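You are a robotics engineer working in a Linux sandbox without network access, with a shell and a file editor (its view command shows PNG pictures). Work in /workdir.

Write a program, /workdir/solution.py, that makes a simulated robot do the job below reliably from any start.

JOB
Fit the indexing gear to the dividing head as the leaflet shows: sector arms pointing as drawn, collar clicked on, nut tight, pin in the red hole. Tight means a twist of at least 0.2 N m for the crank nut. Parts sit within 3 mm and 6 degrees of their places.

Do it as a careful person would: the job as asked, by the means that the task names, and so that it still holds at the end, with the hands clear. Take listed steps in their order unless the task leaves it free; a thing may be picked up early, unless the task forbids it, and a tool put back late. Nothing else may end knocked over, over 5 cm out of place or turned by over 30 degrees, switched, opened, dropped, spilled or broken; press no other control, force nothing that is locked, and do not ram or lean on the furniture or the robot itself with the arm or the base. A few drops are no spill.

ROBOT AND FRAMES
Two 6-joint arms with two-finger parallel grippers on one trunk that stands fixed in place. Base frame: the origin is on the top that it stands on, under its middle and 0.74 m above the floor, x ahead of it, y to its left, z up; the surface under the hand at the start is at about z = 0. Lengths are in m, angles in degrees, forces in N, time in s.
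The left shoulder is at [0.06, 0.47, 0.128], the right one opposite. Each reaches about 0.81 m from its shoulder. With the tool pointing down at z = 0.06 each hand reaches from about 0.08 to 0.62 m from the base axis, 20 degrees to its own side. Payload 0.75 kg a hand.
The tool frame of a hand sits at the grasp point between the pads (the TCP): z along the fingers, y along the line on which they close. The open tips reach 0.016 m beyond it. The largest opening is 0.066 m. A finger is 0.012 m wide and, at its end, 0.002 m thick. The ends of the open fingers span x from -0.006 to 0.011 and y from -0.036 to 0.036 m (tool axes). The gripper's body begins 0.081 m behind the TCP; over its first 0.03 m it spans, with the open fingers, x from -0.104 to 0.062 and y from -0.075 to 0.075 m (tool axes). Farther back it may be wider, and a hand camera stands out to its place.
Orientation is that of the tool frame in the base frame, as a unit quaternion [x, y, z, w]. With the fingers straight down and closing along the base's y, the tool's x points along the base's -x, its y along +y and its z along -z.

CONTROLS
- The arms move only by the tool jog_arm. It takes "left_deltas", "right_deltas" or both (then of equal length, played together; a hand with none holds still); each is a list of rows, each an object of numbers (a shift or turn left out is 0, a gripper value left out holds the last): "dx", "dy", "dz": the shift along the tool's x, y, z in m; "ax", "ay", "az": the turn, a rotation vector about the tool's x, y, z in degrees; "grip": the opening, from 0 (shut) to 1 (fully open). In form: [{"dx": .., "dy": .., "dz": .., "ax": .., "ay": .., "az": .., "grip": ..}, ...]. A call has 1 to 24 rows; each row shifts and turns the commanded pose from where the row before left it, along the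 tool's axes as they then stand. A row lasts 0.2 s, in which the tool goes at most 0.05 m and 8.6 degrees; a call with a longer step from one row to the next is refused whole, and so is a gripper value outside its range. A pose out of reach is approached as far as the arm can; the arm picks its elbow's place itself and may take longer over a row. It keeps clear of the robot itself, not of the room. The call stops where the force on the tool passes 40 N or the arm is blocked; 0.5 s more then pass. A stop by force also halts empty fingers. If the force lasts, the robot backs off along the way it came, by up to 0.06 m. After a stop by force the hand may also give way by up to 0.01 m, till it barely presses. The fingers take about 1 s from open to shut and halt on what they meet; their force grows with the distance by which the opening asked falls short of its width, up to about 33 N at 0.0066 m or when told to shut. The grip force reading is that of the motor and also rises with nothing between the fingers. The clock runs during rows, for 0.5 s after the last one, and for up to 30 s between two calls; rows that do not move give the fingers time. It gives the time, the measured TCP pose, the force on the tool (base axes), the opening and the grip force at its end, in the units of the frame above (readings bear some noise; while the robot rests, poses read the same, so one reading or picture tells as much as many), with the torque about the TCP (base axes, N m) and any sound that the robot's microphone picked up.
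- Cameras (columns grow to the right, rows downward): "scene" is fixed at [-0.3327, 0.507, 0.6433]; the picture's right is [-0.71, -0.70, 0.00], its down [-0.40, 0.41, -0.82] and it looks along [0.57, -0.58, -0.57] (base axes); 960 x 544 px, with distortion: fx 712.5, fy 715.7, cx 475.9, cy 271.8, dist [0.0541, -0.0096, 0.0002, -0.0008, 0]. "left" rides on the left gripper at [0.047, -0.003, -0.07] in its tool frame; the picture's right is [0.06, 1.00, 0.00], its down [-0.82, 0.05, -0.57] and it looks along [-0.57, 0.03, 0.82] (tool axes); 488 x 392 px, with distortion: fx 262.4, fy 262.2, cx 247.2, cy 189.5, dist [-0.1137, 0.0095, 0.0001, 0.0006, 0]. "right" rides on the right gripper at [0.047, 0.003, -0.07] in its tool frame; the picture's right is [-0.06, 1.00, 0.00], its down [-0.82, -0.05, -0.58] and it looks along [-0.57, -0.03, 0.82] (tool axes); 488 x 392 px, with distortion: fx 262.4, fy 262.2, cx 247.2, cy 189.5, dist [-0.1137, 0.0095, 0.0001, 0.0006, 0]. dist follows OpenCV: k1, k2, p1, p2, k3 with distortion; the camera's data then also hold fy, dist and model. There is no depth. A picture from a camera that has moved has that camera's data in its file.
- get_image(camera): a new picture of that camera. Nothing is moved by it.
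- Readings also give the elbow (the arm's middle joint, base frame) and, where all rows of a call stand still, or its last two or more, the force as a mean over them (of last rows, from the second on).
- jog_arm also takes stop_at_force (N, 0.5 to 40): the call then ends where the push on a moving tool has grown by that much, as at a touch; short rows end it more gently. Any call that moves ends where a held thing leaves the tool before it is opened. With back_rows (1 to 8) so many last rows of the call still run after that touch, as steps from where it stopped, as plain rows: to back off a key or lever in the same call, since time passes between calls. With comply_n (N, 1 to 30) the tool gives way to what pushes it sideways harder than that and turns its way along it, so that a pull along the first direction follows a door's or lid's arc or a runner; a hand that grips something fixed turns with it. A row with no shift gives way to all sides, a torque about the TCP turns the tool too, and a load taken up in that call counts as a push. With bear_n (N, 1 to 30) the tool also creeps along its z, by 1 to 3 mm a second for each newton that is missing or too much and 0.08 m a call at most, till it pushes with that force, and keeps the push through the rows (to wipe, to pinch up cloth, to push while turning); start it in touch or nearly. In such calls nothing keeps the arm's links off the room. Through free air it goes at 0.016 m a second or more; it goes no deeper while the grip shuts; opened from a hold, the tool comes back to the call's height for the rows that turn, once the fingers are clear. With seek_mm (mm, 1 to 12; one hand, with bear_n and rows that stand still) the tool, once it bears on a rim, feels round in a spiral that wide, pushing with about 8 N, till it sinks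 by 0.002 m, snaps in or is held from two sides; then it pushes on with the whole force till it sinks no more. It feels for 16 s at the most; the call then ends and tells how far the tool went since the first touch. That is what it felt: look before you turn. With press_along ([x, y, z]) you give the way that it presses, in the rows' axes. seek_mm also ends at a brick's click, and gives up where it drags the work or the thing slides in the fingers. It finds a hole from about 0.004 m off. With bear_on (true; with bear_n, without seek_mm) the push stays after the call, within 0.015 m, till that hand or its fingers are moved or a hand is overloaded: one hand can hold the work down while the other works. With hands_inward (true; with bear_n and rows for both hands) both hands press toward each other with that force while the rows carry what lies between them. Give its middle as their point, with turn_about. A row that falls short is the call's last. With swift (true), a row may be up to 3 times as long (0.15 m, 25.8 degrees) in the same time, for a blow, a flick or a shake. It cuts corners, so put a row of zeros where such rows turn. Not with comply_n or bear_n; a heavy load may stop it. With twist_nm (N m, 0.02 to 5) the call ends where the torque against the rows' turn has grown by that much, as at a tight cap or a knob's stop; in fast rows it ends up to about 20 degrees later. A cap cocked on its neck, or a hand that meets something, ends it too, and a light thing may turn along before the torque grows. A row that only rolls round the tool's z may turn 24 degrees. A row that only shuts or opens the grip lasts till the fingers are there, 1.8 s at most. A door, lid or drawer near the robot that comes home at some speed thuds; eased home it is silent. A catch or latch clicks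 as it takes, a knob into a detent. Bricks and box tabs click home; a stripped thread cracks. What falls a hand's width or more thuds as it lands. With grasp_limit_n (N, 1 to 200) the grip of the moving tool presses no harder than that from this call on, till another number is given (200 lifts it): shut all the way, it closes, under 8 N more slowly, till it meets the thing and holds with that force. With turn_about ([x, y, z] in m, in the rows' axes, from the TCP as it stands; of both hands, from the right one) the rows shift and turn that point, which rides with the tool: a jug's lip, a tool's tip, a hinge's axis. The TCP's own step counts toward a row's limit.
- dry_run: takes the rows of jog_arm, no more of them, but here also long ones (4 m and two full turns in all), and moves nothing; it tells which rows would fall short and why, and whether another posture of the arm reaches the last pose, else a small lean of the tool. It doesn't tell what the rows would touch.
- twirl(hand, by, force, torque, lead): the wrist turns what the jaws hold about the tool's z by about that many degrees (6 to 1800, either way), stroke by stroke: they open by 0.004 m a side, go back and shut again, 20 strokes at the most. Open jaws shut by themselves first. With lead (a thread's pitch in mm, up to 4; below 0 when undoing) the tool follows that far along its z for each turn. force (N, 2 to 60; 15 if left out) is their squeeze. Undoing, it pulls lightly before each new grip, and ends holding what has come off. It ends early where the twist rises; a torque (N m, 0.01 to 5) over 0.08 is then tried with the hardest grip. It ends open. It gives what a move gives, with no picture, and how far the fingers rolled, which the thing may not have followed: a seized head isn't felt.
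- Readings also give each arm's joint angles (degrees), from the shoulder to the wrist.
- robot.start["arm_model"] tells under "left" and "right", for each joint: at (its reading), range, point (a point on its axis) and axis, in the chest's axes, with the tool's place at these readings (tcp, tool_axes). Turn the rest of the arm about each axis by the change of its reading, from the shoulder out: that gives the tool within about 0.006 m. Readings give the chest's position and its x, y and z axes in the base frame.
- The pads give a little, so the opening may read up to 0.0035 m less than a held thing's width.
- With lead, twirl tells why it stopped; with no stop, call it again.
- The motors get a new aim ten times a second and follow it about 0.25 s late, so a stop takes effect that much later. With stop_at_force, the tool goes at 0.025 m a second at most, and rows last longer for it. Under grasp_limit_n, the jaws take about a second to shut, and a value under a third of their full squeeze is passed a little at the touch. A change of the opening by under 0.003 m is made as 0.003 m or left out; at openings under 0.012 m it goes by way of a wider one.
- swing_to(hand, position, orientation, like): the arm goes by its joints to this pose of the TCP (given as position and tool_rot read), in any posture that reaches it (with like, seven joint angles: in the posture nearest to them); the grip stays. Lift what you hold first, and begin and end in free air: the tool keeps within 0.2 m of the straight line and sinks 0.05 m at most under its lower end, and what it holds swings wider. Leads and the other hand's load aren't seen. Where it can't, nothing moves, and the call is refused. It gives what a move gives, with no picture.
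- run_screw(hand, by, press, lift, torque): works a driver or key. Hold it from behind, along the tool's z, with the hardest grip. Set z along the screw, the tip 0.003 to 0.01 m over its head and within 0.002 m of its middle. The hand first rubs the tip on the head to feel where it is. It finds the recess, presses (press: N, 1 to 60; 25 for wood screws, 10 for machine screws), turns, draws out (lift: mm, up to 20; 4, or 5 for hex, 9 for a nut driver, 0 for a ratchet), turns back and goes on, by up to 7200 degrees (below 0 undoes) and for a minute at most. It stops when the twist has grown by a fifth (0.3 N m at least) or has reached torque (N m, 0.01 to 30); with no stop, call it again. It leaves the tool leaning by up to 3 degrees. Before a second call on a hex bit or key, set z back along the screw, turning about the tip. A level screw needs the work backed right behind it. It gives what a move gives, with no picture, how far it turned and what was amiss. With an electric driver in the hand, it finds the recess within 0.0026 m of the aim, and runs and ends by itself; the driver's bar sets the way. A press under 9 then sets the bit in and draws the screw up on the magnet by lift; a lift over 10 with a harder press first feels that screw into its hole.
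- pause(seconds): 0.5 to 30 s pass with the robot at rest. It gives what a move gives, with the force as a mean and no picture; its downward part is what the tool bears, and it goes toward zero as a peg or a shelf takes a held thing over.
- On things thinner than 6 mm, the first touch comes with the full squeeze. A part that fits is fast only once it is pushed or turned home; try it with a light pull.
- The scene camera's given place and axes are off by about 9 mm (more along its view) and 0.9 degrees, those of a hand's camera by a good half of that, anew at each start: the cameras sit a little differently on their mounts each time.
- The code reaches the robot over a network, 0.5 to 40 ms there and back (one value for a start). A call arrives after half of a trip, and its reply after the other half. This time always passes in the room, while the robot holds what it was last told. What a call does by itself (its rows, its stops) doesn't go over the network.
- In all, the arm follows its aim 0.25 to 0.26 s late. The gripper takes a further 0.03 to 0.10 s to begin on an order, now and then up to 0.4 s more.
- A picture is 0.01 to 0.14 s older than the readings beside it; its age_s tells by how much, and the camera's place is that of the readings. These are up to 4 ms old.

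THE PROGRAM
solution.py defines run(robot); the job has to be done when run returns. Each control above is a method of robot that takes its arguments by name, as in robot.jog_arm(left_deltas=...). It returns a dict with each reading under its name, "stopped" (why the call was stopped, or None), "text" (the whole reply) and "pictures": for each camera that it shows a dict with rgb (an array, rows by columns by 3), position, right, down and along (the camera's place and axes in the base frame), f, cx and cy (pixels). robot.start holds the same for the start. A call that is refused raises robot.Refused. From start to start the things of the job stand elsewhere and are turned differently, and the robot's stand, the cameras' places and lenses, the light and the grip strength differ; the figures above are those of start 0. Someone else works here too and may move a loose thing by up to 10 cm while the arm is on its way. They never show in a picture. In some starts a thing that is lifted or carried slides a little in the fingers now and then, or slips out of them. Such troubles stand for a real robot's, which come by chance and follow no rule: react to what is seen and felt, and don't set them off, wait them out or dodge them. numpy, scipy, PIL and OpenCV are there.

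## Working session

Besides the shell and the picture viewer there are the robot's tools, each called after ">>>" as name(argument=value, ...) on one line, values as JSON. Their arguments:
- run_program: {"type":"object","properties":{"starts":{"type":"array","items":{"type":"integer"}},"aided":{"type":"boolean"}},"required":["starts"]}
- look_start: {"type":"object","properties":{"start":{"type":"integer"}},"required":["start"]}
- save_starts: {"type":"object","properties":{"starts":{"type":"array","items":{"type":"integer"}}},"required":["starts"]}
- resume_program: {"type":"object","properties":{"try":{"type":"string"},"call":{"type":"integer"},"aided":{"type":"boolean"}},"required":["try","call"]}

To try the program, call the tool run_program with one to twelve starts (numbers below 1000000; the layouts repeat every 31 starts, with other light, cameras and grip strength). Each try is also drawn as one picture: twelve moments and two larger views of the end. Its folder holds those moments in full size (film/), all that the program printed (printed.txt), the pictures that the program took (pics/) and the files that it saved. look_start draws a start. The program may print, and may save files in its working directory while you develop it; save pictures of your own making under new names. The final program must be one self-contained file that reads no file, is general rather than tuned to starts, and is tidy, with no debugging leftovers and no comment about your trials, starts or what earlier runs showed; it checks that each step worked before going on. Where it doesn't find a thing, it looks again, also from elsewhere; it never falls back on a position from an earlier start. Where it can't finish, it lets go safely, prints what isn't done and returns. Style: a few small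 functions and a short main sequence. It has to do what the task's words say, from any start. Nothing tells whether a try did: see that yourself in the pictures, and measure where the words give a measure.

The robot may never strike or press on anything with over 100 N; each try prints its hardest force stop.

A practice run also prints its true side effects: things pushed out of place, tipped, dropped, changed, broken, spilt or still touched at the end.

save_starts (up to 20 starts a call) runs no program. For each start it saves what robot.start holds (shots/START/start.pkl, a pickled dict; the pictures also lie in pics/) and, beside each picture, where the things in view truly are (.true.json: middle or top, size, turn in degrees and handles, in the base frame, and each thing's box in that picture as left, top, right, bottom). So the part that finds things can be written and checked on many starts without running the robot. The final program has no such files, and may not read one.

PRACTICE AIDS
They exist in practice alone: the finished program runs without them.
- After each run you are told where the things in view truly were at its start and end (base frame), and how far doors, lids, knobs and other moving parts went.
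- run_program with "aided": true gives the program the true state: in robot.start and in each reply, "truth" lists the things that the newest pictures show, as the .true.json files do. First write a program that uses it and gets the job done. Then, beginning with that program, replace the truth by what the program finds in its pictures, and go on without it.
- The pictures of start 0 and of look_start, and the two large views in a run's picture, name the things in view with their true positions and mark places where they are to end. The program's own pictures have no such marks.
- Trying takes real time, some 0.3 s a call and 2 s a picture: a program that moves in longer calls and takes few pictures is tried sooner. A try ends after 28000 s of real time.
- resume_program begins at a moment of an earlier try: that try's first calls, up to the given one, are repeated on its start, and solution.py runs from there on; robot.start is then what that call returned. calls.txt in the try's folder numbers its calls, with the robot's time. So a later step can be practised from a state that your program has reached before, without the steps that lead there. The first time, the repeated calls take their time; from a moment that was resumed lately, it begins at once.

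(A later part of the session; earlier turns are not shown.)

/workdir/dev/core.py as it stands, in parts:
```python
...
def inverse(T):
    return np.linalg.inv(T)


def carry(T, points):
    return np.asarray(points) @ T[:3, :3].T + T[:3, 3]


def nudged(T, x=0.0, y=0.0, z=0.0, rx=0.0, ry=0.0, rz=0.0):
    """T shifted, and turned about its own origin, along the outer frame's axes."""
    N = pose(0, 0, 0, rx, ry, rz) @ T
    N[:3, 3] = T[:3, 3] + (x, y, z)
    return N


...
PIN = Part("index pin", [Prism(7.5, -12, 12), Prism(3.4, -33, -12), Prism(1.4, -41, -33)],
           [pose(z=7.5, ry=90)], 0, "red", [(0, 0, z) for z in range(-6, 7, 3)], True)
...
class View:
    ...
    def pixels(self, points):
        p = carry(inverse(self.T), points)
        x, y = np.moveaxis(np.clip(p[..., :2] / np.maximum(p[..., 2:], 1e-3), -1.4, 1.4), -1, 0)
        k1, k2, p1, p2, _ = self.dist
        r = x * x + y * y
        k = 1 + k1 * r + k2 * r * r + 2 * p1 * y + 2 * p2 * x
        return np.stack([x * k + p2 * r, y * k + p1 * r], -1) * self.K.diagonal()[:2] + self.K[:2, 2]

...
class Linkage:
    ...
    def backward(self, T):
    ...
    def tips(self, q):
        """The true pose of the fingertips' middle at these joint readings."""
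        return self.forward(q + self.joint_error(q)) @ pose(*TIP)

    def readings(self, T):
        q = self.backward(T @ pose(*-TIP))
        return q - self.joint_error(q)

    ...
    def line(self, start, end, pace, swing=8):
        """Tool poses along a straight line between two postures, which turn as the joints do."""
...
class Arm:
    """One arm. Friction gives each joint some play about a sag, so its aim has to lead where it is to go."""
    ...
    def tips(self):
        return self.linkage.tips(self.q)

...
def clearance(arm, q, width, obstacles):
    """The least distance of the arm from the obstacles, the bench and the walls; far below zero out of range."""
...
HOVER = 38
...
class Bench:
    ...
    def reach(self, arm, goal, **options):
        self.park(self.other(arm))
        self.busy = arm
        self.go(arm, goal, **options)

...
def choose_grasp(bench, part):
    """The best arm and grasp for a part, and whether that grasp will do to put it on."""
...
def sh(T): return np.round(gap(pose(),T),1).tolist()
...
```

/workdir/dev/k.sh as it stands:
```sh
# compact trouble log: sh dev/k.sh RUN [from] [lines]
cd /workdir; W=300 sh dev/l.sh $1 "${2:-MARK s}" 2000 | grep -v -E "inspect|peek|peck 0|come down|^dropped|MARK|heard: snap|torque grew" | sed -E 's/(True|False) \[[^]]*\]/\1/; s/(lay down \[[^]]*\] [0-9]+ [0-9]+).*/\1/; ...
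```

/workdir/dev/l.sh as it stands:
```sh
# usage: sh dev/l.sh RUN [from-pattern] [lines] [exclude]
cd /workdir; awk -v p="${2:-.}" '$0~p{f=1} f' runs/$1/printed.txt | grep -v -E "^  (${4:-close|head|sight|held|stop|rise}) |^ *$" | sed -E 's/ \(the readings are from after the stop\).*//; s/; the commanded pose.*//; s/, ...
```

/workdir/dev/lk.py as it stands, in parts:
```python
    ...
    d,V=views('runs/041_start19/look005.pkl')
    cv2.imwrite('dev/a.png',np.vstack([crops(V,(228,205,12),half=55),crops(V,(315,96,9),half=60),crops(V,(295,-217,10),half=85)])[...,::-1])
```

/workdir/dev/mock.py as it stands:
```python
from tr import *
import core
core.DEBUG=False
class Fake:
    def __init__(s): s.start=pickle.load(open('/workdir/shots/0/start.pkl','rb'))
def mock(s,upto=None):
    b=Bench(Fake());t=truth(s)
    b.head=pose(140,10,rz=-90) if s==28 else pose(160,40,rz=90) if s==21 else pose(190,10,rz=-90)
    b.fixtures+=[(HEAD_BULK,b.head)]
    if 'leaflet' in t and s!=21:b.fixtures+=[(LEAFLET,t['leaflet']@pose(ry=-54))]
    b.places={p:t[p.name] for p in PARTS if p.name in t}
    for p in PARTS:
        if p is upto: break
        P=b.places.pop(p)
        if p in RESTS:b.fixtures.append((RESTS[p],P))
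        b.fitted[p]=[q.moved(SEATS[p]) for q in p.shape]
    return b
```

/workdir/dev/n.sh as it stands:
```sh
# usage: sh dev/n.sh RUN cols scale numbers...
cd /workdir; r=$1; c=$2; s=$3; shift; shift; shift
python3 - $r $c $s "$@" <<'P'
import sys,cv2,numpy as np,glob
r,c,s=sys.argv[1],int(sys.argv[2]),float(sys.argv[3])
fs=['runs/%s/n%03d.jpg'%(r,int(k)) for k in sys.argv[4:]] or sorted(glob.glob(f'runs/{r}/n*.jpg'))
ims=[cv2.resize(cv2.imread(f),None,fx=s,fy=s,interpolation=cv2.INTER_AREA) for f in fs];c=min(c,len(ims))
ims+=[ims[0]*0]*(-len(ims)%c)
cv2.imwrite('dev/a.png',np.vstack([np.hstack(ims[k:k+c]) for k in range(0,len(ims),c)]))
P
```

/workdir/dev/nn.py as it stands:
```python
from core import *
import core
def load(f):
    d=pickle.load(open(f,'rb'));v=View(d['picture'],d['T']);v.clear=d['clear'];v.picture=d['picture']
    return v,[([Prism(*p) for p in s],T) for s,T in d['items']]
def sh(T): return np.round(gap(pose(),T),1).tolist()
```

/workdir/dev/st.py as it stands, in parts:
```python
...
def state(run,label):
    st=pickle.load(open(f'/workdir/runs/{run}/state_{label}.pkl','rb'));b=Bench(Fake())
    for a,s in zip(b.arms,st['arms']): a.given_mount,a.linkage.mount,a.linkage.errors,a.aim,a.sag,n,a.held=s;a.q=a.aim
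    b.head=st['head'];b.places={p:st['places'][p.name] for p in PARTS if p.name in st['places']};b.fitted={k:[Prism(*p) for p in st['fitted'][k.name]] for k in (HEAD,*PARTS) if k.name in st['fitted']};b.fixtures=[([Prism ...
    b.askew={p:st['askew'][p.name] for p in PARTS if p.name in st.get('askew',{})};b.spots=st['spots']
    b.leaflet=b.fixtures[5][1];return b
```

>>> run_program(starts=[30,49,47,43,41,37,33,36], aided=true)

```text
start 30: the program ran to its end; ended at 1472 s after 809 calls; force stops 0; side effects: none; picture: runs/046_start30/film.png
truly, at the start (base frame, m): index plate middle [0.236, 0.212, 0.027], turned -41.0 degrees; gold sector arm middle [0.324, -0.227, 0.022], turned -72.0 degrees; black sector arm middle [0.348, -0.303, 0.022], turned -72.0 degrees; index crank middle [0.22, -0.326, 0.004], turned 88.0 degrees; index pin middle [0.317, -0.023, 0.008], turned 81.0 degrees; spring collar middle [0.004, 0.083, 0.004], turned -63.0 degrees; crank nut middle [0.167, 0.347, 0.007], turned 54.0 degrees; leaflet middle [0.506, 0.004, 0.133], turned -87.0 degrees; disc rest middle [0.236, 0.212, 0.012], turned -76.0 degrees; arm rest middle [0.335, -0.262, 0.008], turned -72.0 degrees; pin block middle [0.11, -0.3, 0.015], turned -90.0 degrees
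truly, at the end (base frame, m): index plate middle [0.19, 0.01, 0.059], turned -91.0 degrees; gold sector arm middle [0.18, 0.0, 0.067], turned -135.0 degrees; black sector arm middle [0.181, 0.02, 0.071], turned 135.0 degrees; index crank middle [0.189, -0.008, 0.082], turned -92.0 degrees; index pin middle [0.189, -0.03, 0.083], turned 105.0 degrees; spring collar middle [0.19, 0.01, 0.074], turned -151.0 degrees; crank nut middle [0.19, 0.01, 0.093], turned -25.0 degrees; arm rest middle [0.335, -0.261, 0.008], turned -72.0 degrees; disc rest middle [0.236, 0.212, 0.012], turned -76.0 degrees; pin block middle [0.11, -0.3, 0.015], turned -90.0 degrees
                                                                                                                                                                                                                                                                                                                                                                                                                                                                                                                                                                                                                                                                                                                                                                                                                                                                                                                                                                                                                                                                                                                                                                                                                                                                                                                                                                                                                                                                                                                                                                                                                                                                                                                                                                                                      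                                                                                                                                                                                                                                                                                                                                                                                                                                                                                                                                                                                                                                                                                                                                                                                          
OK

start 49: the program ran to its end; ended at 1292 s after 662 calls; force stops 0; side effects: none; picture: runs/046_start49/film.png
truly, at the start (base frame, m): index plate middle [0.189, 0.238, 0.027], turned -58.0 degrees; gold sector arm middle [0.275, -0.211, 0.022], turned -110.0 degrees; black sector arm middle [0.248, -0.286, 0.022], turned -110.0 degrees; index crank middle [0.168, -0.162, 0.004], turned -125.0 degrees; index pin middle [0.271, -0.04, 0.008], turned 179.0 degrees; spring collar middle [0.006, -0.159, 0.004], turned 27.0 degrees; crank nut middle [0.058, 0.232, 0.007], turned -56.0 degrees; leaflet middle [0.383, 0.106, 0.133], turned -93.0 degrees; disc rest middle [0.189, 0.238, 0.012], turned -93.0 degrees; arm rest middle [0.263, -0.245, 0.008], turned -110.0 degrees; pin block middle [0.11, -0.3, 0.015], turned -90.0 degrees
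truly, at the end (base frame, m): index plate middle [0.19, 0.01, 0.059], turned -90.0 degrees; gold sector arm middle [0.18, 0.0, 0.067], turned -135.0 degrees; black sector arm middle [0.18, 0.02, 0.071], turned 134.0 degrees; index crank middle [0.19, -0.008, 0.082], turned -91.0 degrees; index pin middle [0.19, -0.03, 0.083], turned 104.0 degrees; spring collar middle [0.19, 0.01, 0.074], turned 12.0 degrees; crank nut middle [0.19, 0.01, 0.093], turned 59.0 degrees; arm rest middle [0.264, -0.246, 0.008], turned -109.0 degrees; disc rest middle [0.189, 0.238, 0.012], turned -93.0 degrees; pin block middle [0.11, -0.3, 0.015], turned -90.0 degrees; leaflet middle [0.396, 0.162, 0.133], turned -96.0 degrees
                                                                                                                                                                                                                                                                                                                                                                                                                                                                                                                                                                                                                                                                                                                                                                                                                                                                                                                                                                                                                                                                                                                                                                                                                                                                                                                                                                                                                                                                                                                                                                                                                                                                                                                                               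                                                                                                                                                                                                                                                                                                                                                                                                                                                                                                                                                                                                                                                                                                                                                                                                                                                 
OK

start 47: the program ran to its end; ended at 1190 s after 606 calls; force stops 0; side effects: none; picture: runs/046_start47/film.png
truly, at the start (base frame, m): index plate middle [0.128, 0.213, 0.027], turned -19.0 degrees; gold sector arm middle [0.255, -0.243, 0.022], turned -88.0 degrees; black sector arm middle [0.257, -0.323, 0.022], turned -88.0 degrees; index crank middle [0.362, -0.155, 0.004], turned -179.0 degrees; index pin middle [0.206, -0.121, 0.008], turned -52.0 degrees; spring collar middle [0.291, -0.014, 0.004], turned -124.0 degrees; crank nut middle [0.306, 0.092, 0.007], turned -14.0 degrees; leaflet middle [0.459, 0.099, 0.133], turned -93.0 degrees; arm rest middle [0.256, -0.279, 0.008], turned -88.0 degrees; disc rest middle [0.128, 0.213, 0.012], turned -54.0 degrees; pin block middle [0.11, -0.3, 0.015], turned -90.0 degrees
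truly, at the end (base frame, m): index plate middle [0.19, 0.01, 0.059], turned -91.0 degrees; gold sector arm middle [0.18, 0.0, 0.067], turned -136.0 degrees; black sector arm middle [0.18, 0.02, 0.071], turned 134.0 degrees; index crank middle [0.19, -0.008, 0.082], turned -90.0 degrees; index pin middle [0.19, -0.03, 0.083], turned 136.0 degrees; spring collar middle [0.19, 0.01, 0.074], turned -152.0 degrees; crank nut middle [0.19, 0.01, 0.093], turned -34.0 degrees; arm rest middle [0.256, -0.279, 0.008], turned -88.0 degrees; pin block middle [0.11, -0.3, 0.015], turned -90.0 degrees; disc rest middle [0.128, 0.213, 0.012], turned -54.0 degrees; leaflet middle [0.459, 0.099, 0.133], turned -93.0 degrees
                                                                                                                                                                                                                                                                                                                                                                                                                                                                                                                                                                                                                                                                                                                                                                                                                                                                                                                                                                                                                                                                                                                                                                                                                                                                                                                                                                                                                                                                                                                                                                                                                                                                                                                                             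                                                                                                                                                                                                                                                                                                                                                                                                                                                                                                                                                                                                                                                                                                                                                                                                                                                   
OK

start 43: the program ran to its end; ended at 1444 s after 748 calls; force stops 1, the hardest at 40 N; side effects: none; picture: runs/046_start43/film.png
truly, at the start (base frame, m): index plate middle [0.29, 0.143, 0.027], turned -56.0 degrees; gold sector arm middle [0.322, -0.224, 0.022], turned -94.0 degrees; black sector arm middle [0.316, -0.304, 0.022], turned -94.0 degrees; index crank middle [0.104, -0.194, 0.004], turned 132.0 degrees; index pin middle [0.208, -0.331, 0.008], turned 16.0 degrees; spring collar middle [0.006, 0.121, 0.004], turned 134.0 degrees; crank nut middle [0.161, 0.342, 0.007], turned -172.0 degrees; disc rest middle [0.29, 0.143, 0.012], turned -91.0 degrees; leaflet middle [0.501, 0.012, 0.133], turned -87.0 degrees; arm rest middle [0.319, -0.261, 0.008], turned -94.0 degrees; pin block middle [0.11, -0.3, 0.015], turned -90.0 degrees
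truly, at the end (base frame, m): index plate middle [0.19, 0.01, 0.059], turned -90.0 degrees; gold sector arm middle [0.18, 0.001, 0.067], turned -136.0 degrees; black sector arm middle [0.181, 0.02, 0.071], turned 133.0 degrees; index crank middle [0.19, -0.008, 0.082], turned -91.0 degrees; index pin middle [0.189, -0.03, 0.083], turned -106.0 degrees; spring collar middle [0.19, 0.01, 0.074], turned 179.0 degrees; crank nut middle [0.19, 0.01, 0.093], turned 113.0 degrees; arm rest middle [0.324, -0.257, 0.008], turned -94.0 degrees; pin block middle [0.11, -0.3, 0.015], turned -90.0 degrees; disc rest middle [0.29, 0.143, 0.012], turned -92.0 degrees
                                                                                                                                                                                                                                                                                                                                                                                                                                                                                                                                                                                                                                                                                                                                                                                                                                                                                                                                                                                                                                                                                                                                                                                                                                                                                                                                                                                                                                                                                                                                                                                                                                                                                                                                                                                                      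                                                                                                                                                                                                                                                                                                                                                                                                                                                                                                                                                                                                                                                                                                                                                                                          
OK

start 41: the program ran to its end; ended at 1222 s after 625 calls; force stops 0; side effects: none; picture: runs/046_start41/film.png
truly, at the start (base frame, m): index plate middle [0.206, 0.253, 0.027], turned -62.0 degrees; gold sector arm middle [0.273, -0.217, 0.022], turned -70.0 degrees; black sector arm middle [0.301, -0.292, 0.022], turned -70.0 degrees; index crank middle [0.125, -0.148, 0.004], turned -99.0 degrees; index pin middle [0.18, -0.235, 0.008], turned 5.0 degrees; spring collar middle [0.291, 0.143, 0.004], turned 20.0 degrees; crank nut middle [0.276, -0.009, 0.007], turned 51.0 degrees; leaflet middle [0.503, -0.093, 0.133], turned -92.0 degrees; arm rest middle [0.285, -0.251, 0.008], turned -70.0 degrees; disc rest middle [0.206, 0.253, 0.012], turned -97.0 degrees; pin block middle [0.11, -0.3, 0.015], turned -90.0 degrees
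truly, at the end (base frame, m): index plate middle [0.19, 0.01, 0.059], turned -90.0 degrees; gold sector arm middle [0.181, 0.0, 0.067], turned -134.0 degrees; black sector arm middle [0.18, 0.02, 0.071], turned 136.0 degrees; index crank middle [0.19, -0.008, 0.082], turned -90.0 degrees; index pin middle [0.19, -0.03, 0.083], turned -105.0 degrees; spring collar middle [0.19, 0.01, 0.074], turned -24.0 degrees; crank nut middle [0.19, 0.01, 0.093], turned 2.0 degrees; arm rest middle [0.287, -0.247, 0.008], turned -69.0 degrees; disc rest middle [0.206, 0.253, 0.012], turned -97.0 degrees; pin block middle [0.11, -0.3, 0.015], turned -90.0 degrees; leaflet middle [0.503, -0.093, 0.133], turned -92.0 degrees
                                                                                                                                                                                                                                                                                                                                                                                                                                                                                                                                                                                                                                                                                                                                                                                                                                                                                                                                                                                                                                                                                                                                                                                                                                                                                                                                                                                                                                                                                                                                                                                                                                                                                                                                             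                                                                                                                                                                                                                                                                                                                                                                                                                                                                                                                                                                                                                                                                                                                                                                                                                                                   
OK

start 37: the program ran to its end; ended at 1241 s after 614 calls; force stops 0; side effects: none; picture: runs/046_start37/film.png
truly, at the start (base frame, m): index plate middle [0.275, 0.133, 0.027], turned -76.0 degrees; gold sector arm middle [0.198, -0.203, 0.022], turned -81.0 degrees; black sector arm middle [0.21, -0.282, 0.022], turned -81.0 degrees; index crank middle [0.091, -0.081, 0.004], turned 106.0 degrees; index pin middle [0.061, -0.166, 0.008], turned -38.0 degrees; spring collar middle [0.165, 0.215, 0.004], turned -91.0 degrees; crank nut middle [0.132, 0.272, 0.007], turned 67.0 degrees; disc rest middle [0.275, 0.133, 0.012], turned -111.0 degrees; arm rest middle [0.203, -0.239, 0.008], turned -81.0 degrees; leaflet middle [0.515, -0.021, 0.133], turned -92.0 degrees; pin block middle [0.11, -0.3, 0.015], turned -90.0 degrees
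truly, at the end (base frame, m): index plate middle [0.19, 0.01, 0.059], turned -91.0 degrees; gold sector arm middle [0.18, 0.001, 0.067], turned -136.0 degrees; black sector arm middle [0.18, 0.019, 0.071], turned 134.0 degrees; index crank middle [0.189, -0.008, 0.082], turned -92.0 degrees; index pin middle [0.189, -0.03, 0.083], turned -104.0 degrees; spring collar middle [0.19, 0.01, 0.074], turned -120.0 degrees; crank nut middle [0.19, 0.01, 0.093], turned 49.0 degrees; arm rest middle [0.205, -0.236, 0.008], turned -81.0 degrees; pin block middle [0.11, -0.3, 0.015], turned -90.0 degrees; disc rest middle [0.275, 0.133, 0.012], turned -111.0 degrees
                                                                                                                                                                                                                                                                                                                                                                                                                                                                                                                                                                                                                                                                                                                                                                                                                                                                                                                                                                                                                                                                                                                                                                                                                                                                                                                                                                                                                                                                                                                                                                                                                                                                                                                                                                                                   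                                                                                                                                                                                                                                                                                                                                                                                                                                                                                                                                                                                                                                                                                                                                                                                             
OK

start 33: the program ran to its end; ended at 1229 s after 639 calls; force stops 0; side effects: none; picture: runs/046_start33/film.png
truly, at the start (base frame, m): index plate middle [0.232, 0.265, 0.027], turned -37.0 degrees; gold sector arm middle [0.234, -0.213, 0.022], turned -100.0 degrees; black sector arm middle [0.221, -0.291, 0.022], turned -100.0 degrees; index crank middle [0.312, -0.211, 0.004], turned 44.0 degrees; index pin middle [0.175, -0.124, 0.008], turned -12.0 degrees; spring collar middle [0.262, 0.158, 0.004], turned 105.0 degrees; crank nut middle [0.176, 0.118, 0.007], turned 48.0 degrees; leaflet middle [0.477, -0.011, 0.133], turned -96.0 degrees; arm rest middle [0.228, -0.248, 0.008], turned -100.0 degrees; disc rest middle [0.232, 0.265, 0.012], turned -72.0 degrees; pin block middle [0.11, -0.3, 0.015], turned -90.0 degrees
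truly, at the end (base frame, m): index plate middle [0.19, 0.01, 0.059], turned -90.0 degrees; gold sector arm middle [0.18, 0.0, 0.067], turned -134.0 degrees; black sector arm middle [0.18, 0.02, 0.071], turned 136.0 degrees; index crank middle [0.19, -0.008, 0.082], turned -90.0 degrees; index pin middle [0.19, -0.03, 0.083], turned -105.0 degrees; spring collar middle [0.19, 0.01, 0.074], turned 62.0 degrees; crank nut middle [0.19, 0.01, 0.093], turned 93.0 degrees; disc rest middle [0.232, 0.265, 0.012], turned -72.0 degrees; arm rest middle [0.232, -0.245, 0.008], turned -99.0 degrees; pin block middle [0.11, -0.3, 0.015], turned -90.0 degrees
                                                                                                                                                                                                                                                                                                                                                                                                                                                                                                                                                                                                                                                                                                                                                                                                                                                                                                                                                                                                                                                                                                                                                                                                                                                                                                                                                                                                                                                                                                                                                                                                                                                                                                                                                                                                           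                                                                                                                                                                                                                                                                                                                                                                                                                                                                                                                                                                                                                                                                                                                                                                                     
OK

start 36: the program ran to its end; ended at 1244 s after 652 calls; force stops 0; side effects: none; picture: runs/046_start36/film.png
truly, at the start (base frame, m): index plate middle [0.292, 0.233, 0.027], turned -68.0 degrees; gold sector arm middle [0.308, -0.167, 0.022], turned -123.0 degrees; black sector arm middle [0.264, -0.234, 0.022], turned -123.0 degrees; index crank middle [0.199, 0.139, 0.004], turned -108.0 degrees; index pin middle [0.001, -0.29, 0.008], turned 164.0 degrees; spring collar middle [0.052, 0.191, 0.004], turned -13.0 degrees; crank nut middle [0.136, 0.308, 0.007], turned 136.0 degrees; leaflet middle [0.471, -0.006, 0.133], turned -90.0 degrees; arm rest middle [0.288, -0.198, 0.008], turned -123.0 degrees; disc rest middle [0.292, 0.233, 0.012], turned -103.0 degrees; pin block middle [0.11, -0.3, 0.015], turned -90.0 degrees
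truly, at the end (base frame, m): index plate middle [0.19, 0.01, 0.059], turned -90.0 degrees; gold sector arm middle [0.18, 0.0, 0.067], turned -134.0 degrees; black sector arm middle [0.18, 0.02, 0.071], turned 135.0 degrees; index crank middle [0.19, -0.008, 0.082], turned -90.0 degrees; index pin middle [0.19, -0.03, 0.083], turned -95.0 degrees; spring collar middle [0.19, 0.01, 0.074], turned -12.0 degrees; crank nut middle [0.19, 0.01, 0.093], turned 69.0 degrees; disc rest middle [0.292, 0.233, 0.012], turned -103.0 degrees; pin block middle [0.11, -0.3, 0.015], turned -90.0 degrees; arm rest middle [0.288, -0.196, 0.008], turned -123.0 degrees
                                                                                                                                                                                                                                                                                                                                                                                                                                                                                                                                                                                                                                                                                                                                                                                                                                                                                                                                                                                                                                                                                                                                                                                                                                                                                                                                                                                                                                                                                                                                                                                                                                                                                                                                                                                                         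                                                                                                                                                                                                                                                                                                                                                                                                                                                                                                                                                                                                                                                                                                                                                                                       
OK
```

```bash
cd /workdir; for s in 49 43 30; do echo == $s; sh dev/k.sh 046_start$s "MARK s" 40; done; ls runs/046_start49 | grep -v -E "^n[0-9]"
```

```text
== 49
take plate left True 0 45.7
take gold right True 0 26.2
take black right True 0 11.1
take collar right True 0 18.9
the collar is not where it was
 found collar [27] ([-2,-211,-0],0,0) [([-0.007,-0.213,0.004],26,0)
 found collar [28,29] ([-2,-212,-0],-1,0) [([-0.007,-0.213,0.004],26,0)
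take collar right True 0 42.2
take crank right True 0 38.4
take nut left True 0 38.9
 seat 22 0.2
 twist [-0.06,0.33,0.34,0.31,0.31] 2.1 88.2
take pin right False 9 -2.8
 lay down [ 350. -270. 7.5] 90 9
take pin right True 28 23.0
 peck 1 4.5 [ 0.3 -0.1 4.9]
 peck 1 4.5 [-0.1 0.2 -0.5]
OK
== 43
take plate left True 0 23.7
take gold right True 0 51.2
take black right True 0 11.4
take collar left True 0 16.0
 slid 33 [ 0.3 0.1 -4.4 10.3 -0.3 -0.2] 0.3 0.76
take crank right True 0 27.2
take nut left True 0 13.0
the nut is not where it was
 found nut [52] ([91,332,-0],0,0) [([0.085,0.333,0.007],-170,0)
 found nut [53] ([91,332,-0],0,0) [([0.085,0.333,0.007],-170,0)
take nut left False 22 10.8
 [390 jog_arm]  40 N
the left arm was stopped on its way
take nut left False 20 9.9
 lay down [170. 180. 0.] 0 20
take nut left True 0 35.1
 seat 22 -0.14
 twist [-0.25,0.31,0.37,0.33,0.27] 2.3 88.0
take pin right False 0 17.3
 lay down [ 200. -150. 7.5] 90 0
take pin right True 28 47.7
 peck 1 4.5 [0.7 0.7 2.9]
 peck 2 4.5 [-0. -0.7 3. ]
 peck 3 4.5 [0.1 0.4 2.9]
 peck 4 4.5 [-0.2 0. 2.7]
 peck 5 4.5 [-0.1 -0.1 2.5]
 peck 6 4.5 [0.8 1.9 5.4]
 peck 7 4.5 [-0.3 -0.2 2.1]
OK
== 30
take plate left True 0 61.0
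take gold right True 0 50.9
take black right True 0 12.0
 slid 18 [-0.6 -0.5 -2. -3.8 0. 1. ] 0.5 0.59
the black has slipped
 lay down [ 200. -150. 0.] 0 0
take black right True 0 40.8
 slid 22 [ 0.5 0.2 -1.3 2.1 -2.4 0.4] 0.51 0.62
the black has slipped
 lay down [ 50. -120. 0.] 0 0
take black right True 0 14.7
 slid 26 [ 0.5 0.5 -1.7 3.3 -1.1 0.2] 0.51 0.65
the black has slipped
 lay down [ 140. -120. 0.] 0 0
take black right True 0 15.5
 slid 30 [ 0.5 0.2 -1.5 2.5 -2.4 0.2] 0.5 0.58
the black has slipped
 lay down [ 260. -120. 0.] 0 0
take black right True 0 20.8
take collar left False 20 12.7
 lay down [ 80. 120. 0.] 0 20
take collar left True 0 19.3
take crank right True 0 18.9
 [431 jog_arm] stopped in row 6 (right hand): the held thing left the tool
the crank slipped out of the fingers
 found crank [61,62] ([218,-358,-0],77,0) [([0.221,-0.339,0.004],77,0)
 found crank [63,64] ([218,-358,-0],77,0) [([0.221,-0.339,0.004],77,0)
take crank right True 0 16.6
take nut left True 0 10.2
 [514 jog_arm] left hand out of reach,approached as far as the arm can: row 4 (row 4: the arm would meet the robot's body; short b
the left arm was stopped on its way
take nut left True 0 7.5
 [522 jog_arm] left hand out of reach,approached as far as the arm can: row 4 (row 4: the arm would meet the robot's body; short b
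the left arm was stopped on its way
take nut left True 0 7.7
 [531 jog_arm] left hand out of reach,approached as far as the arm can: row 4 (row 4: the arm would meet the robot's body; short b
the left arm was stopped on its way
take nut left False 9 12.1
 lay down [320. 270. 0.] 0 9
take nut left True 0 14.4
calls.txt
film
film.png
look027.pkl
look028.pkl
pics
printed.txt
solution.py
state_1.pkl
state_2.pkl
state_3.pkl
state_4.pkl
state_5.pkl
state_6.pkl
state_7.pkl
state_surveyed.pkl
survey.pkl
```

View /workdir/runs/046_start49/film.png

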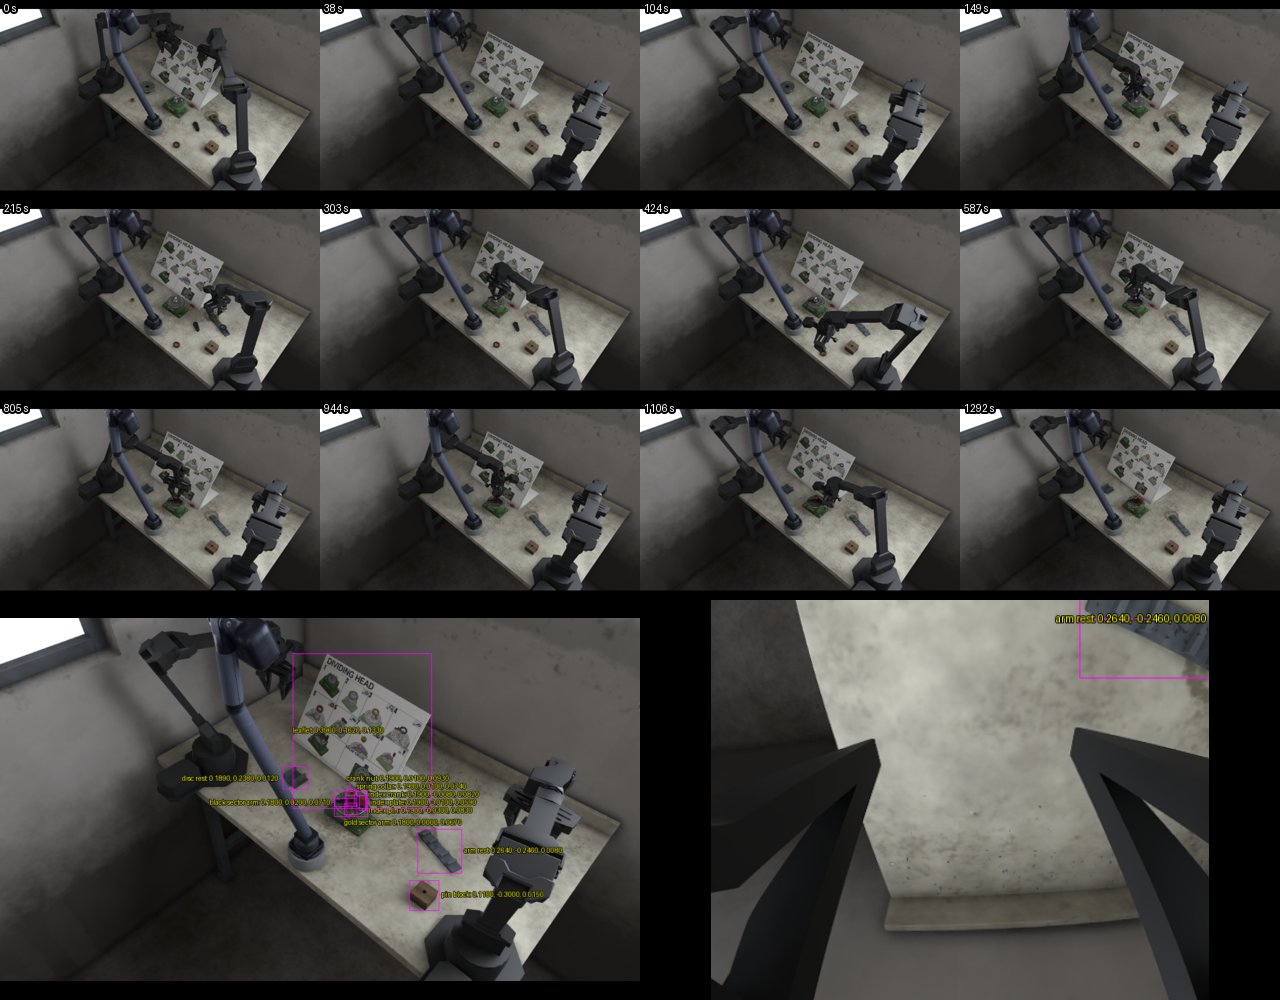

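```bash
cd /workdir && cat dev/st.py; cat > /tmp/t.py <<'E'
from st import *
st=pickle.load(open('runs/046_start49/state_6.pkl','rb'))
print(st['n'],[sh(T) for s,T in st['fixtures']])
E
./py /tmp/t.py; grep -n "MARK 6" -A14 runs/046_start49/printed.txt | cut -c1-200; sed -n '540,565p' runs/046_start49/calls.txt | cut -c1-200; ls runs/046_start49/film
```

```text
from mock import *
def state(run,label):
    st=pickle.load(open(f'/workdir/runs/{run}/state_{label}.pkl','rb'));b=Bench(Fake())
    for a,s in zip(b.arms,st['arms']): a.given_mount,a.linkage.mount,a.linkage.errors,a.aim,a.sag,n,a.held=s;a.q=a.aim
    b.head=st['head'];b.places={p:st['places'][p.name] for p in PARTS if p.name in st['places']};b.fitted={k:[Prism(*p) for p in st['fitted'][k.name]] for k in (HEAD,*PARTS) if k.name in st['fitted']};b.fixtures=[([Prism(*p) for p in s],T) for s,T in st['fixtures']]
    b.askew={p:st['askew'][p.name] for p in PARTS if p.name in st.get('askew',{})};b.spots=st['spots']
    b.leaflet=b.fixtures[5][1];return b
540 [[0.0, 0.0, 0.0, 0.0, 0.0, 0.0], [0.0, 0.0, 100.0, 0.0, -20.0, 0.0], [60.0, -470.0, 0.0, 0.0, 0.0, 0.0], [60.0, 470.0, 0.0, 0.0, 0.0, 0.0], [196.1, 9.7, 0.2, 0.0, -0.1, -90.2], [295.0, 107.0, 0.0, -1.4, -54.0, -2.8], [114.2, -299.4, -0.4, -0.0, -0.0, -0.3], [195.9, 237.5, 24.5, -0.1, -0.4, -58.1], [285.2, -198.9, 17.9, 0.2, 0.2, -110.0], [257.6, -273.6, 17.4, -0.2, -0.7, -109.8]]
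136:MARK 6 540
137-take index pin right False [ 67.1  27.9  93.1 -10.5  55.1 -25.5] 9 -2.8
138-  close 65 [ 0.2  0.3 -0.  -0.   0.   6.8] 0.44
139-  close 66 [-0.9  0.2 -0.   0.   0.  -1.2] 0.47
140-  close 67 [-2.3  0.1 -0.  -0.1 -0.  -5. ] 0.57
141-  rise [-0.7 -1.3 -0.3]
142-  lay down [ 350.  -270.     7.5] 90 9 [ 40.5  15.6 113.6 -11.3  55.9  34.9]
143-  rise [-2.3  1.7  0.2]
144-take index pin right True [ 42.8   3.1 137.5 -41.2  18.8  65.9] 28 23.0
145-  close 68 [-0.  -0.4  1.6  0.2 -0.2 -0.8] 0.58
146-  close 69 [-0.6 -0.1  0.9  0.3 -0.  -0.6] 0.58
147-  close 70 [-0.8 -0.4  0.8  0.2  0.4  0.9] 0.56
148-  rise [-0.5 -0.4  1.6]
149-  held [-0.5 -0.4  0.3 -0.5  0.1 -0.9] 0.72 14.2
150-  held [-0.   0.1  0.  -0.3 -0.2 -0.3] 0.68 14.2
540 1087.7 s get_image
541 1094.0 s jog_arm
542 1095.1 s jog_arm
543 1098.7 s jog_arm
544 1099.8 s jog_arm
545 1101.1 s jog_arm
546 1101.1 s get_image
547 1103.3 s jog_arm
548 1103.3 s get_image
549 1104.7 s jog_arm
550 1104.7 s get_image
551 1106.0 s jog_arm
552 1107.3 s jog_arm
553 1108.7 s jog_arm
554 1109.8 s jog_arm
555 1111.7 s jog_arm
556 1113.2 s jog_arm
557 1115.0 s jog_arm
558 1118.8 s jog_arm
559 1121.9 s jog_arm
560 1123.4 s jog_arm
561 1125.5 s jog_arm
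562 1126.9 s jog_arm
563 1128.2 s jog_arm
564 1129.3 s jog_arm
565 1131.0 s jog_arm
00_0s.png
01_38s.png
02_104s.png
03_149s.png
04_215s.png
05_303s.png
06_424s.png
07_587s.png
08_805s.png
09_944s.png
10_1106s.png
11_1292s.png
```

```bash
cd /workdir && cat > /tmp/t.py <<'E'
from nn import *
st=pickle.load(open('runs/046_start49/state_6.pkl','rb'));L=st['fixtures'][5][1]
out=[]
for n in (57,59,63,64,65,67):
    v,it=load('runs/046_start49/n%03d.pkl'%n);im=v.rgb.copy()
    P=np.array([(0,y,0) for y in range(-210,211,6)]+[(x,y,0) for x in range(0,330,6) for y in (-210,210)])
    P=carry(L,P);P=P[carry(inverse(v.T),P)[:,2]>5]
    for p in v.pixels(P): cv2.circle(im,tuple(np.int32(p).tolist()),1,(255,0,255),-1)
    cv2.putText(im,str(n),(5,20),0,.7,(255,255,0),2);out.append(im)
cv2.imwrite('dev/a.png',np.vstack([np.hstack(out[:3]),np.hstack(out[3:])])[...,::-1])
E
./py /tmp/t.py
```

```text
(no output)
```

View /workdir/dev/a.png

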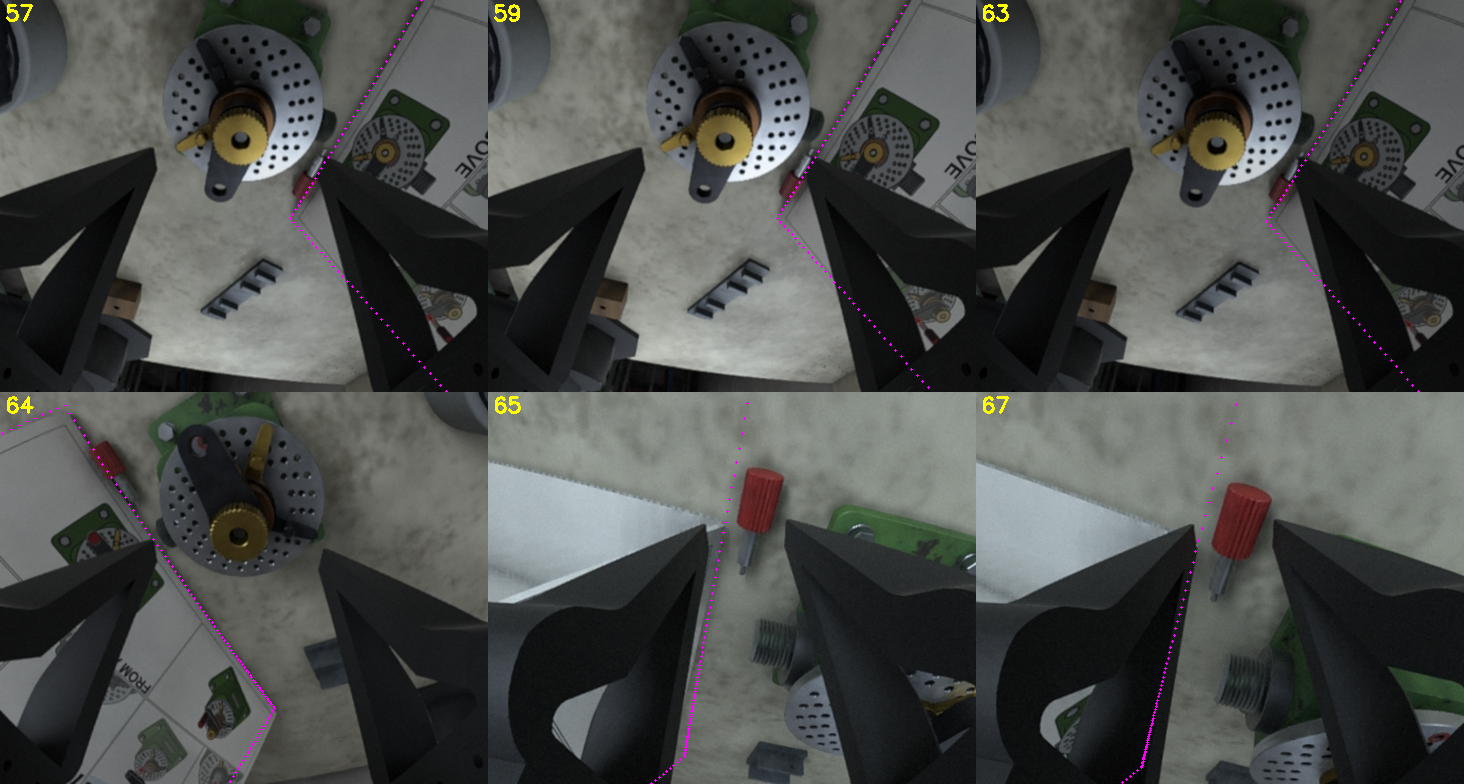

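```bash
cd /workdir && cat > /tmp/t.py <<'E'
from st import *
b=state('046_start49','6')
def tele(a,T,pace=0):
    q=a.linkage.readings(T);w=[a.linkage.backward(X) for X in a.linkage.line(a.q,q,8)]
    c=[clearance(a,x,66,[b.fixtures[5]]) for x in w];k=int(np.argmin(c))
    print(a.side,np.round(T[:3,3]),'min room',round(c[k],1),'at',np.round(a.linkage.tips(w[k])[:3,3]),np.round(q))
    a.q=a.aim=q
Arm.step=tele
a,g,p=choose_grasp(b,PIN);b.reach(a,nudged(b.places[PIN]@g,z=HOVER))
E
./py /tmp/t.py; grep -c "is not where" runs/04[136]_*/printed.txt | tr '\n' ' ' | sed 's/runs\///g; s/\/printed.txt//g'
```

```text
left [300. 420. 170.] min room 29.9 at [272. 310. 158.] [-12. -20. 119.   1.  83. -11.]
right [274. -54.  50.] min room 11.6 at [274. -54.  50.] [ 67.  24.  90. -10.  62. -27.]
right [274. -54.  41.] min room 6.2 at [274. -54.  41.] [ 67.  25.  91. -10.  61. -27.]
041_start1:5 041_start12:4 041_start14:5 041_start17:2 041_start19:0 041_start2:1 041_start3:3 041_start7:5 043_start0:0 043_start12:0 043_start14:0 043_start24:0 043_start25:1 043_start27:0 043_start28:1 043_start30:1 043_start7:0 046_start30:0 046_start33:0 046_start36:1 046_start37:0 046_start41:0 046_start43:1 046_start47:0 046_start49:1 
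```

```bash
cd /workdir && grep -B6 -A8 "\[390 " runs/046_start43/printed.txt | cut -c1-330; echo; grep -B3 -A1 -E "\[(514|522|531) " runs/046_start30/printed.txt | cut -c1-300;  grep -A6 "take black" runs/046_start30/printed.txt | grep -E "close|held" | cut -c1-100; sh dev/n.sh 046_start30 4 0.7 17 18 22 26
```

```text
  found crank nut [52] ([91.0, 332.0, -0.0], 0, 0) [([0.085, 0.333, 0.007], -170.0, 0, [0.0, 0.014])]
  found crank nut [53] ([91.0, 332.0, -0.0], 0, 0) [([0.085, 0.333, 0.007], -170.0, 0, [0.0, 0.014])]
take crank nut left False [-73.9  -6.2 146.2  -0.5  63.6 -30.6] 22 10.8
  close 54 [ 0.4  0.5  0.1  0.  -0.1 -0.1] 0.87
  close 55 [-0.1  0.1 -0.1  0.1 -0.1 -0.5] 0.88
  close 56 [ 0.3 -0.  -0.1  0.1 -0.1 -0.9] 0.82
   [390 jog_arm] stopped in row 3 (left hand): the force on the tool passed its limit at 40 N (the readings are from after the stop); the commanded pose is now the measured one
  stop [-74.  -6. 146.  -0.  64. -30.] [-75.  -9. 146.   1.  65. -32.]
the left arm was stopped on its way
take crank nut left False [-77.3  -7.7 147.1   1.9  62.3  -2.5] 20 9.9
  close 57 [-0.  -0.1  0.1 -0.  -0.1 -0.4] 0.95
  close 58 [-0.3 -0.1 -0.   0.  -0.  -0.3] 0.96
  close 59 [ 0.2  0.   0.2  0.  -0.  -0.4] 0.99
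  rise [-0.1  0.3  1.5]
  lay down [170. 180.   0.] 0 20 [-80.3  12.7 119.9  20.5  62.5  42. ]

  close 72 [-0.1  0.4  0.1  0.1  0.   0.1] 0.99
  close 73 [ 0.1  0.1  0.   0.  -0.  -0.1] 1.0
  close 74 [ 0.1 -0.1  0.   0.1 -0.1  0.6] 0.96
   [514 jog_arm] left hand out of reach, approached as far as the arm can: row 4 (row 4: the arm would meet the robot's body; short by 0.004 m and 0.0 degrees)
  stop [-50. -23. 153.   3.  51. -49.] [-48. -20. 155.   3.  45. -49.]
--
take crank nut left True [-51.  -19.7 154.3   2.9  46.1  53.5] 0 7.5
  close 75 [ 0.2 -0.1  0.   0.   0.  -0.6] 0.99
  close 76 [ 0.2  0.   0.1  0.   0.  -0.5] 0.93
   [522 jog_arm] left hand out of reach, approached as far as the arm can: row 4 (row 4: the arm would meet the robot's body; short by 0.003 m and 0.0 degrees)
  stop [-51. -24. 152.   3.  52.  55.] [-51. -22. 153.   3.  51.  54.]
--
take crank nut left True [ -49.1  -20.7  155.     2.9   46.4 -138.4] 0 7.7
  close 77 [-0.4 -0.5 -0.   0.1  0.   0. ] 0.98
  close 78 [-0.2  0.4  0.1  0.1  0.  -0.2] 0.96
   [531 jog_arm] left hand out of reach, approached as far as the arm can: row 4 (row 4: the arm would meet the robot's body; short by 0.003 m and 0.0 degrees)
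  stop [ -49.  -25.  153.    3.   52. -138.] [ -49.  -24.  153.    3.   51. -139.]
  close 15 [ 0.   0.1 -0.   0.1 -0.  -0.6] 0.66
  close 16 [ 0.1  0.1 -0.   0.  -0.  -0.1] 0.67
  close 17 [-0.2 -0.1 -0.1 -0.  -0.   0.1] 0.58
  held [-0.1 -0.4  0.4 -0.1  0.5 -1.1] 0.5 36.9
  close 19 [ 0.1  0.1 -0.1 -0.1 -0.   0. ] 0.89
  close 20 [ 0.1  0.  -0.1 -0.1 -0.  -0.1] 0.87
  close 21 [ 0.2  0.3 -0.1  0.  -0.1 -0.1] 0.87
  held [ 0.1  0.3  0.2 -0.1  0.1 -0.1] 0.51 36.9
  close 23 [-0.3  0.  -0.2 -0.2 -0.1  0.1] 0.88
  close 24 [ 0.3  0.3 -0.2 -0.1  0.   0.1] 0.86
  close 25 [ 0.2 -0.1 -0.2 -0.   0.1 -0.1] 0.84
  held [-0.7 -2.7  0.2 -0.1  0.1 -1.6] 0.51 36.9
  close 27 [ 0.1 -0.1 -0.2 -0.1  0.   0.1] 0.89
  close 28 [ 0.   0.2 -0.1 -0.1  0.  -0. ] 0.87
  close 29 [-0.1 -0.2 -0.1 -0.   0.  -0.1] 0.88
  held [-0.4 -0.1  0.2 -0.1  0.1 -0.7] 0.5 36.9
  close 31 [ 0.1  0.   0.1 -0.2 -0.1 -0. ] 0.9
  close 32 [ 0.1 -0.3  0.1 -0.3 -0.1  0.1] 0.89
  close 33 [-0.   0.1  0.1 -0.2  0.1 -0. ] 0.87
  held [-0.2  2.   0.2  0.2  0.   0.7] 0.85 36.9
  held [ 0.2 -0.   0.1 -0.1  0.2 -0.1] 0.73 36.9
```

View /workdir/dev/a.png

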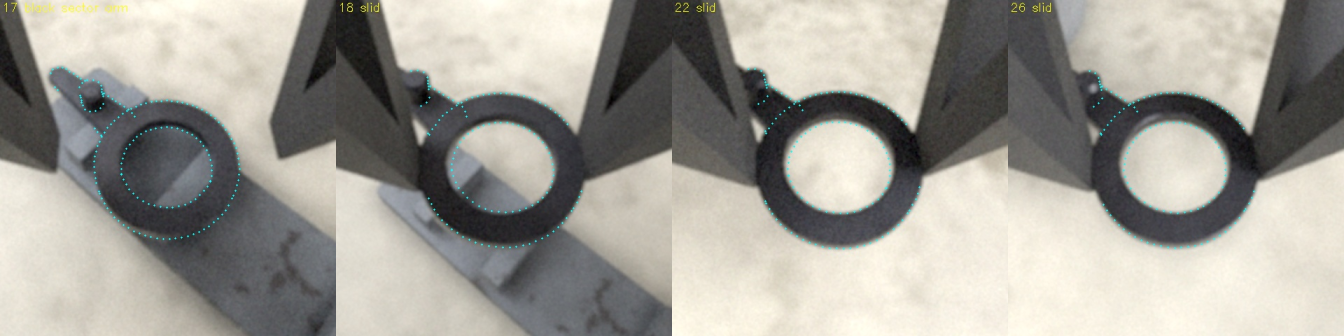

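```bash
cd /workdir && cat > dev/shares.py <<'E'
import glob,re,collections,sys,numpy as np
D=collections.defaultdict(list)
for f in sorted(glob.glob(sys.argv[1]+'/printed.txt')):
    part=None
    for l in open(f):
        if l.startswith('take '): part=' '.join(l.split()[1:3])
        m=re.match(r'  (held|close) .*\] ([\d.]+)',l)
        if m: D[m[1],part].append(float(m[2]))
        m=re.match(r'  inspect (\w+ \w+).*?\] \[.*?\] ([\d.]+)',l)
        if m: D['inspect',m[1]].append(float(m[2]))
        m=re.match(r'  head .*\] ([\d.]+)',l)
        if m: D['head',part].append(float(m[1]))
for k in sorted(D): v=np.sort(D[k]);print(k,len(v),'n<.3:',(v<.3).sum(),[int(x*100) for x in v[v>=.3][:12]],'median',np.median(v).round(2))
E
python3 dev/shares.py 'runs/04[136]_*'
```

```text
('close', 'black sector') 96 n<.3: 0 [57, 59, 60, 61, 62, 62, 63, 63, 63, 64, 64, 65] median 0.74
('close', 'crank nut') 89 n<.3: 1 [79, 80, 80, 82, 82, 84, 85, 86, 87, 87, 87, 87] median 0.94
('close', 'gold sector') 72 n<.3: 0 [72, 76, 76, 77, 77, 77, 77, 77, 77, 77, 78, 78] median 0.81
('close', 'index crank') 84 n<.3: 3 [69, 72, 76, 83, 84, 84, 84, 85, 85, 86, 86, 86] median 0.91
('close', 'index pin') 233 n<.3: 10 [30, 30, 31, 32, 33, 33, 34, 34, 34, 35, 35, 35] median 0.65
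('close', 'index plate') 93 n<.3: 0 [82, 83, 83, 84, 84, 84, 84, 84, 85, 85, 85, 86] median 0.89
('close', 'spring collar') 87 n<.3: 3 [89, 89, 90, 91, 91, 92, 92, 92, 92, 93, 93, 93] median 0.94
('head', 'black sector') 168 n<.3: 0 [79, 79, 80, 80, 80, 80, 81, 81, 81, 81, 81, 82] median 0.89
('head', 'crank nut') 253 n<.3: 0 [75, 77, 77, 77, 78, 78, 78, 78, 78, 78, 78, 79] median 0.86
('head', 'gold sector') 72 n<.3: 0 [84, 85, 85, 85, 86, 86, 86, 87, 87, 87, 88, 88] median 0.91
('head', 'index crank') 81 n<.3: 0 [74, 75, 76, 77, 79, 79, 79, 80, 81, 81, 82, 82] median 0.86
('head', 'index pin') 156 n<.3: 1 [67, 71, 74, 77, 77, 77, 77, 77, 77, 78, 78, 78] median 0.85
('head', 'index plate') 25 n<.3: 0 [56, 59, 59, 60, 60, 61, 62, 62, 63, 63, 64, 64] median 0.64
('head', 'spring collar') 216 n<.3: 0 [77, 78, 78, 78, 78, 79, 79, 79, 80, 80, 80, 80] median 0.87
('held', 'black sector') 52 n<.3: 0 [50, 50, 51, 51, 59, 64, 66, 67, 70, 70, 71, 72] median 0.78
('held', 'crank nut') 46 n<.3: 0 [69, 72, 74, 76, 79, 79, 80, 80, 81, 81, 82, 83] median 0.89
('held', 'gold sector') 48 n<.3: 0 [63, 65, 66, 67, 67, 68, 69, 70, 70, 71, 71, 72] median 0.76
('held', 'index crank') 46 n<.3: 0 [74, 75, 75, 76, 76, 77, 78, 79, 80, 80, 80, 80] median 0.84
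('held', 'index pin') 46 n<.3: 0 [50, 52, 55, 60, 60, 62, 64, 64, 65, 65, 66, 66] median 0.72
('held', 'index plate') 52 n<.3: 0 [65, 66, 67, 67, 67, 68, 68, 68, 69, 69, 69, 69] median 0.75
('held', 'spring collar') 48 n<.3: 0 [76, 87, 88, 89, 89, 90, 90, 91, 91, 91, 91, 92] median 0.94
('inspect', 'black sector') 115 n<.3: 0 [56, 57, 59, 61, 61, 61, 62, 62, 63, 63, 63, 64] median 0.71
('inspect', 'crank nut') 46 n<.3: 0 [81, 81, 82, 82, 83, 83, 84, 84, 84, 84, 84, 85] median 0.86
('inspect', 'gold sector') 115 n<.3: 0 [64, 64, 65, 66, 67, 67, 67, 68, 68, 68, 69, 69] median 0.77
('inspect', 'index crank') 52 n<.3: 0 [73, 78, 79, 79, 79, 80, 81, 81, 81, 81, 82, 82] median 0.85
('inspect', 'index pin') 27 n<.3: 1 [56, 60, 60, 61, 61, 63, 63, 63, 64, 64, 66, 67] median 0.67
('inspect', 'index plate') 55 n<.3: 6 [66, 73, 73, 76, 81, 81, 82, 83, 84, 85, 87, 87] median 0.9
('inspect', 'spring collar') 48 n<.3: 0 [82, 82, 83, 85, 85, 85, 86, 87, 87, 88, 88, 88] median 0.9
```

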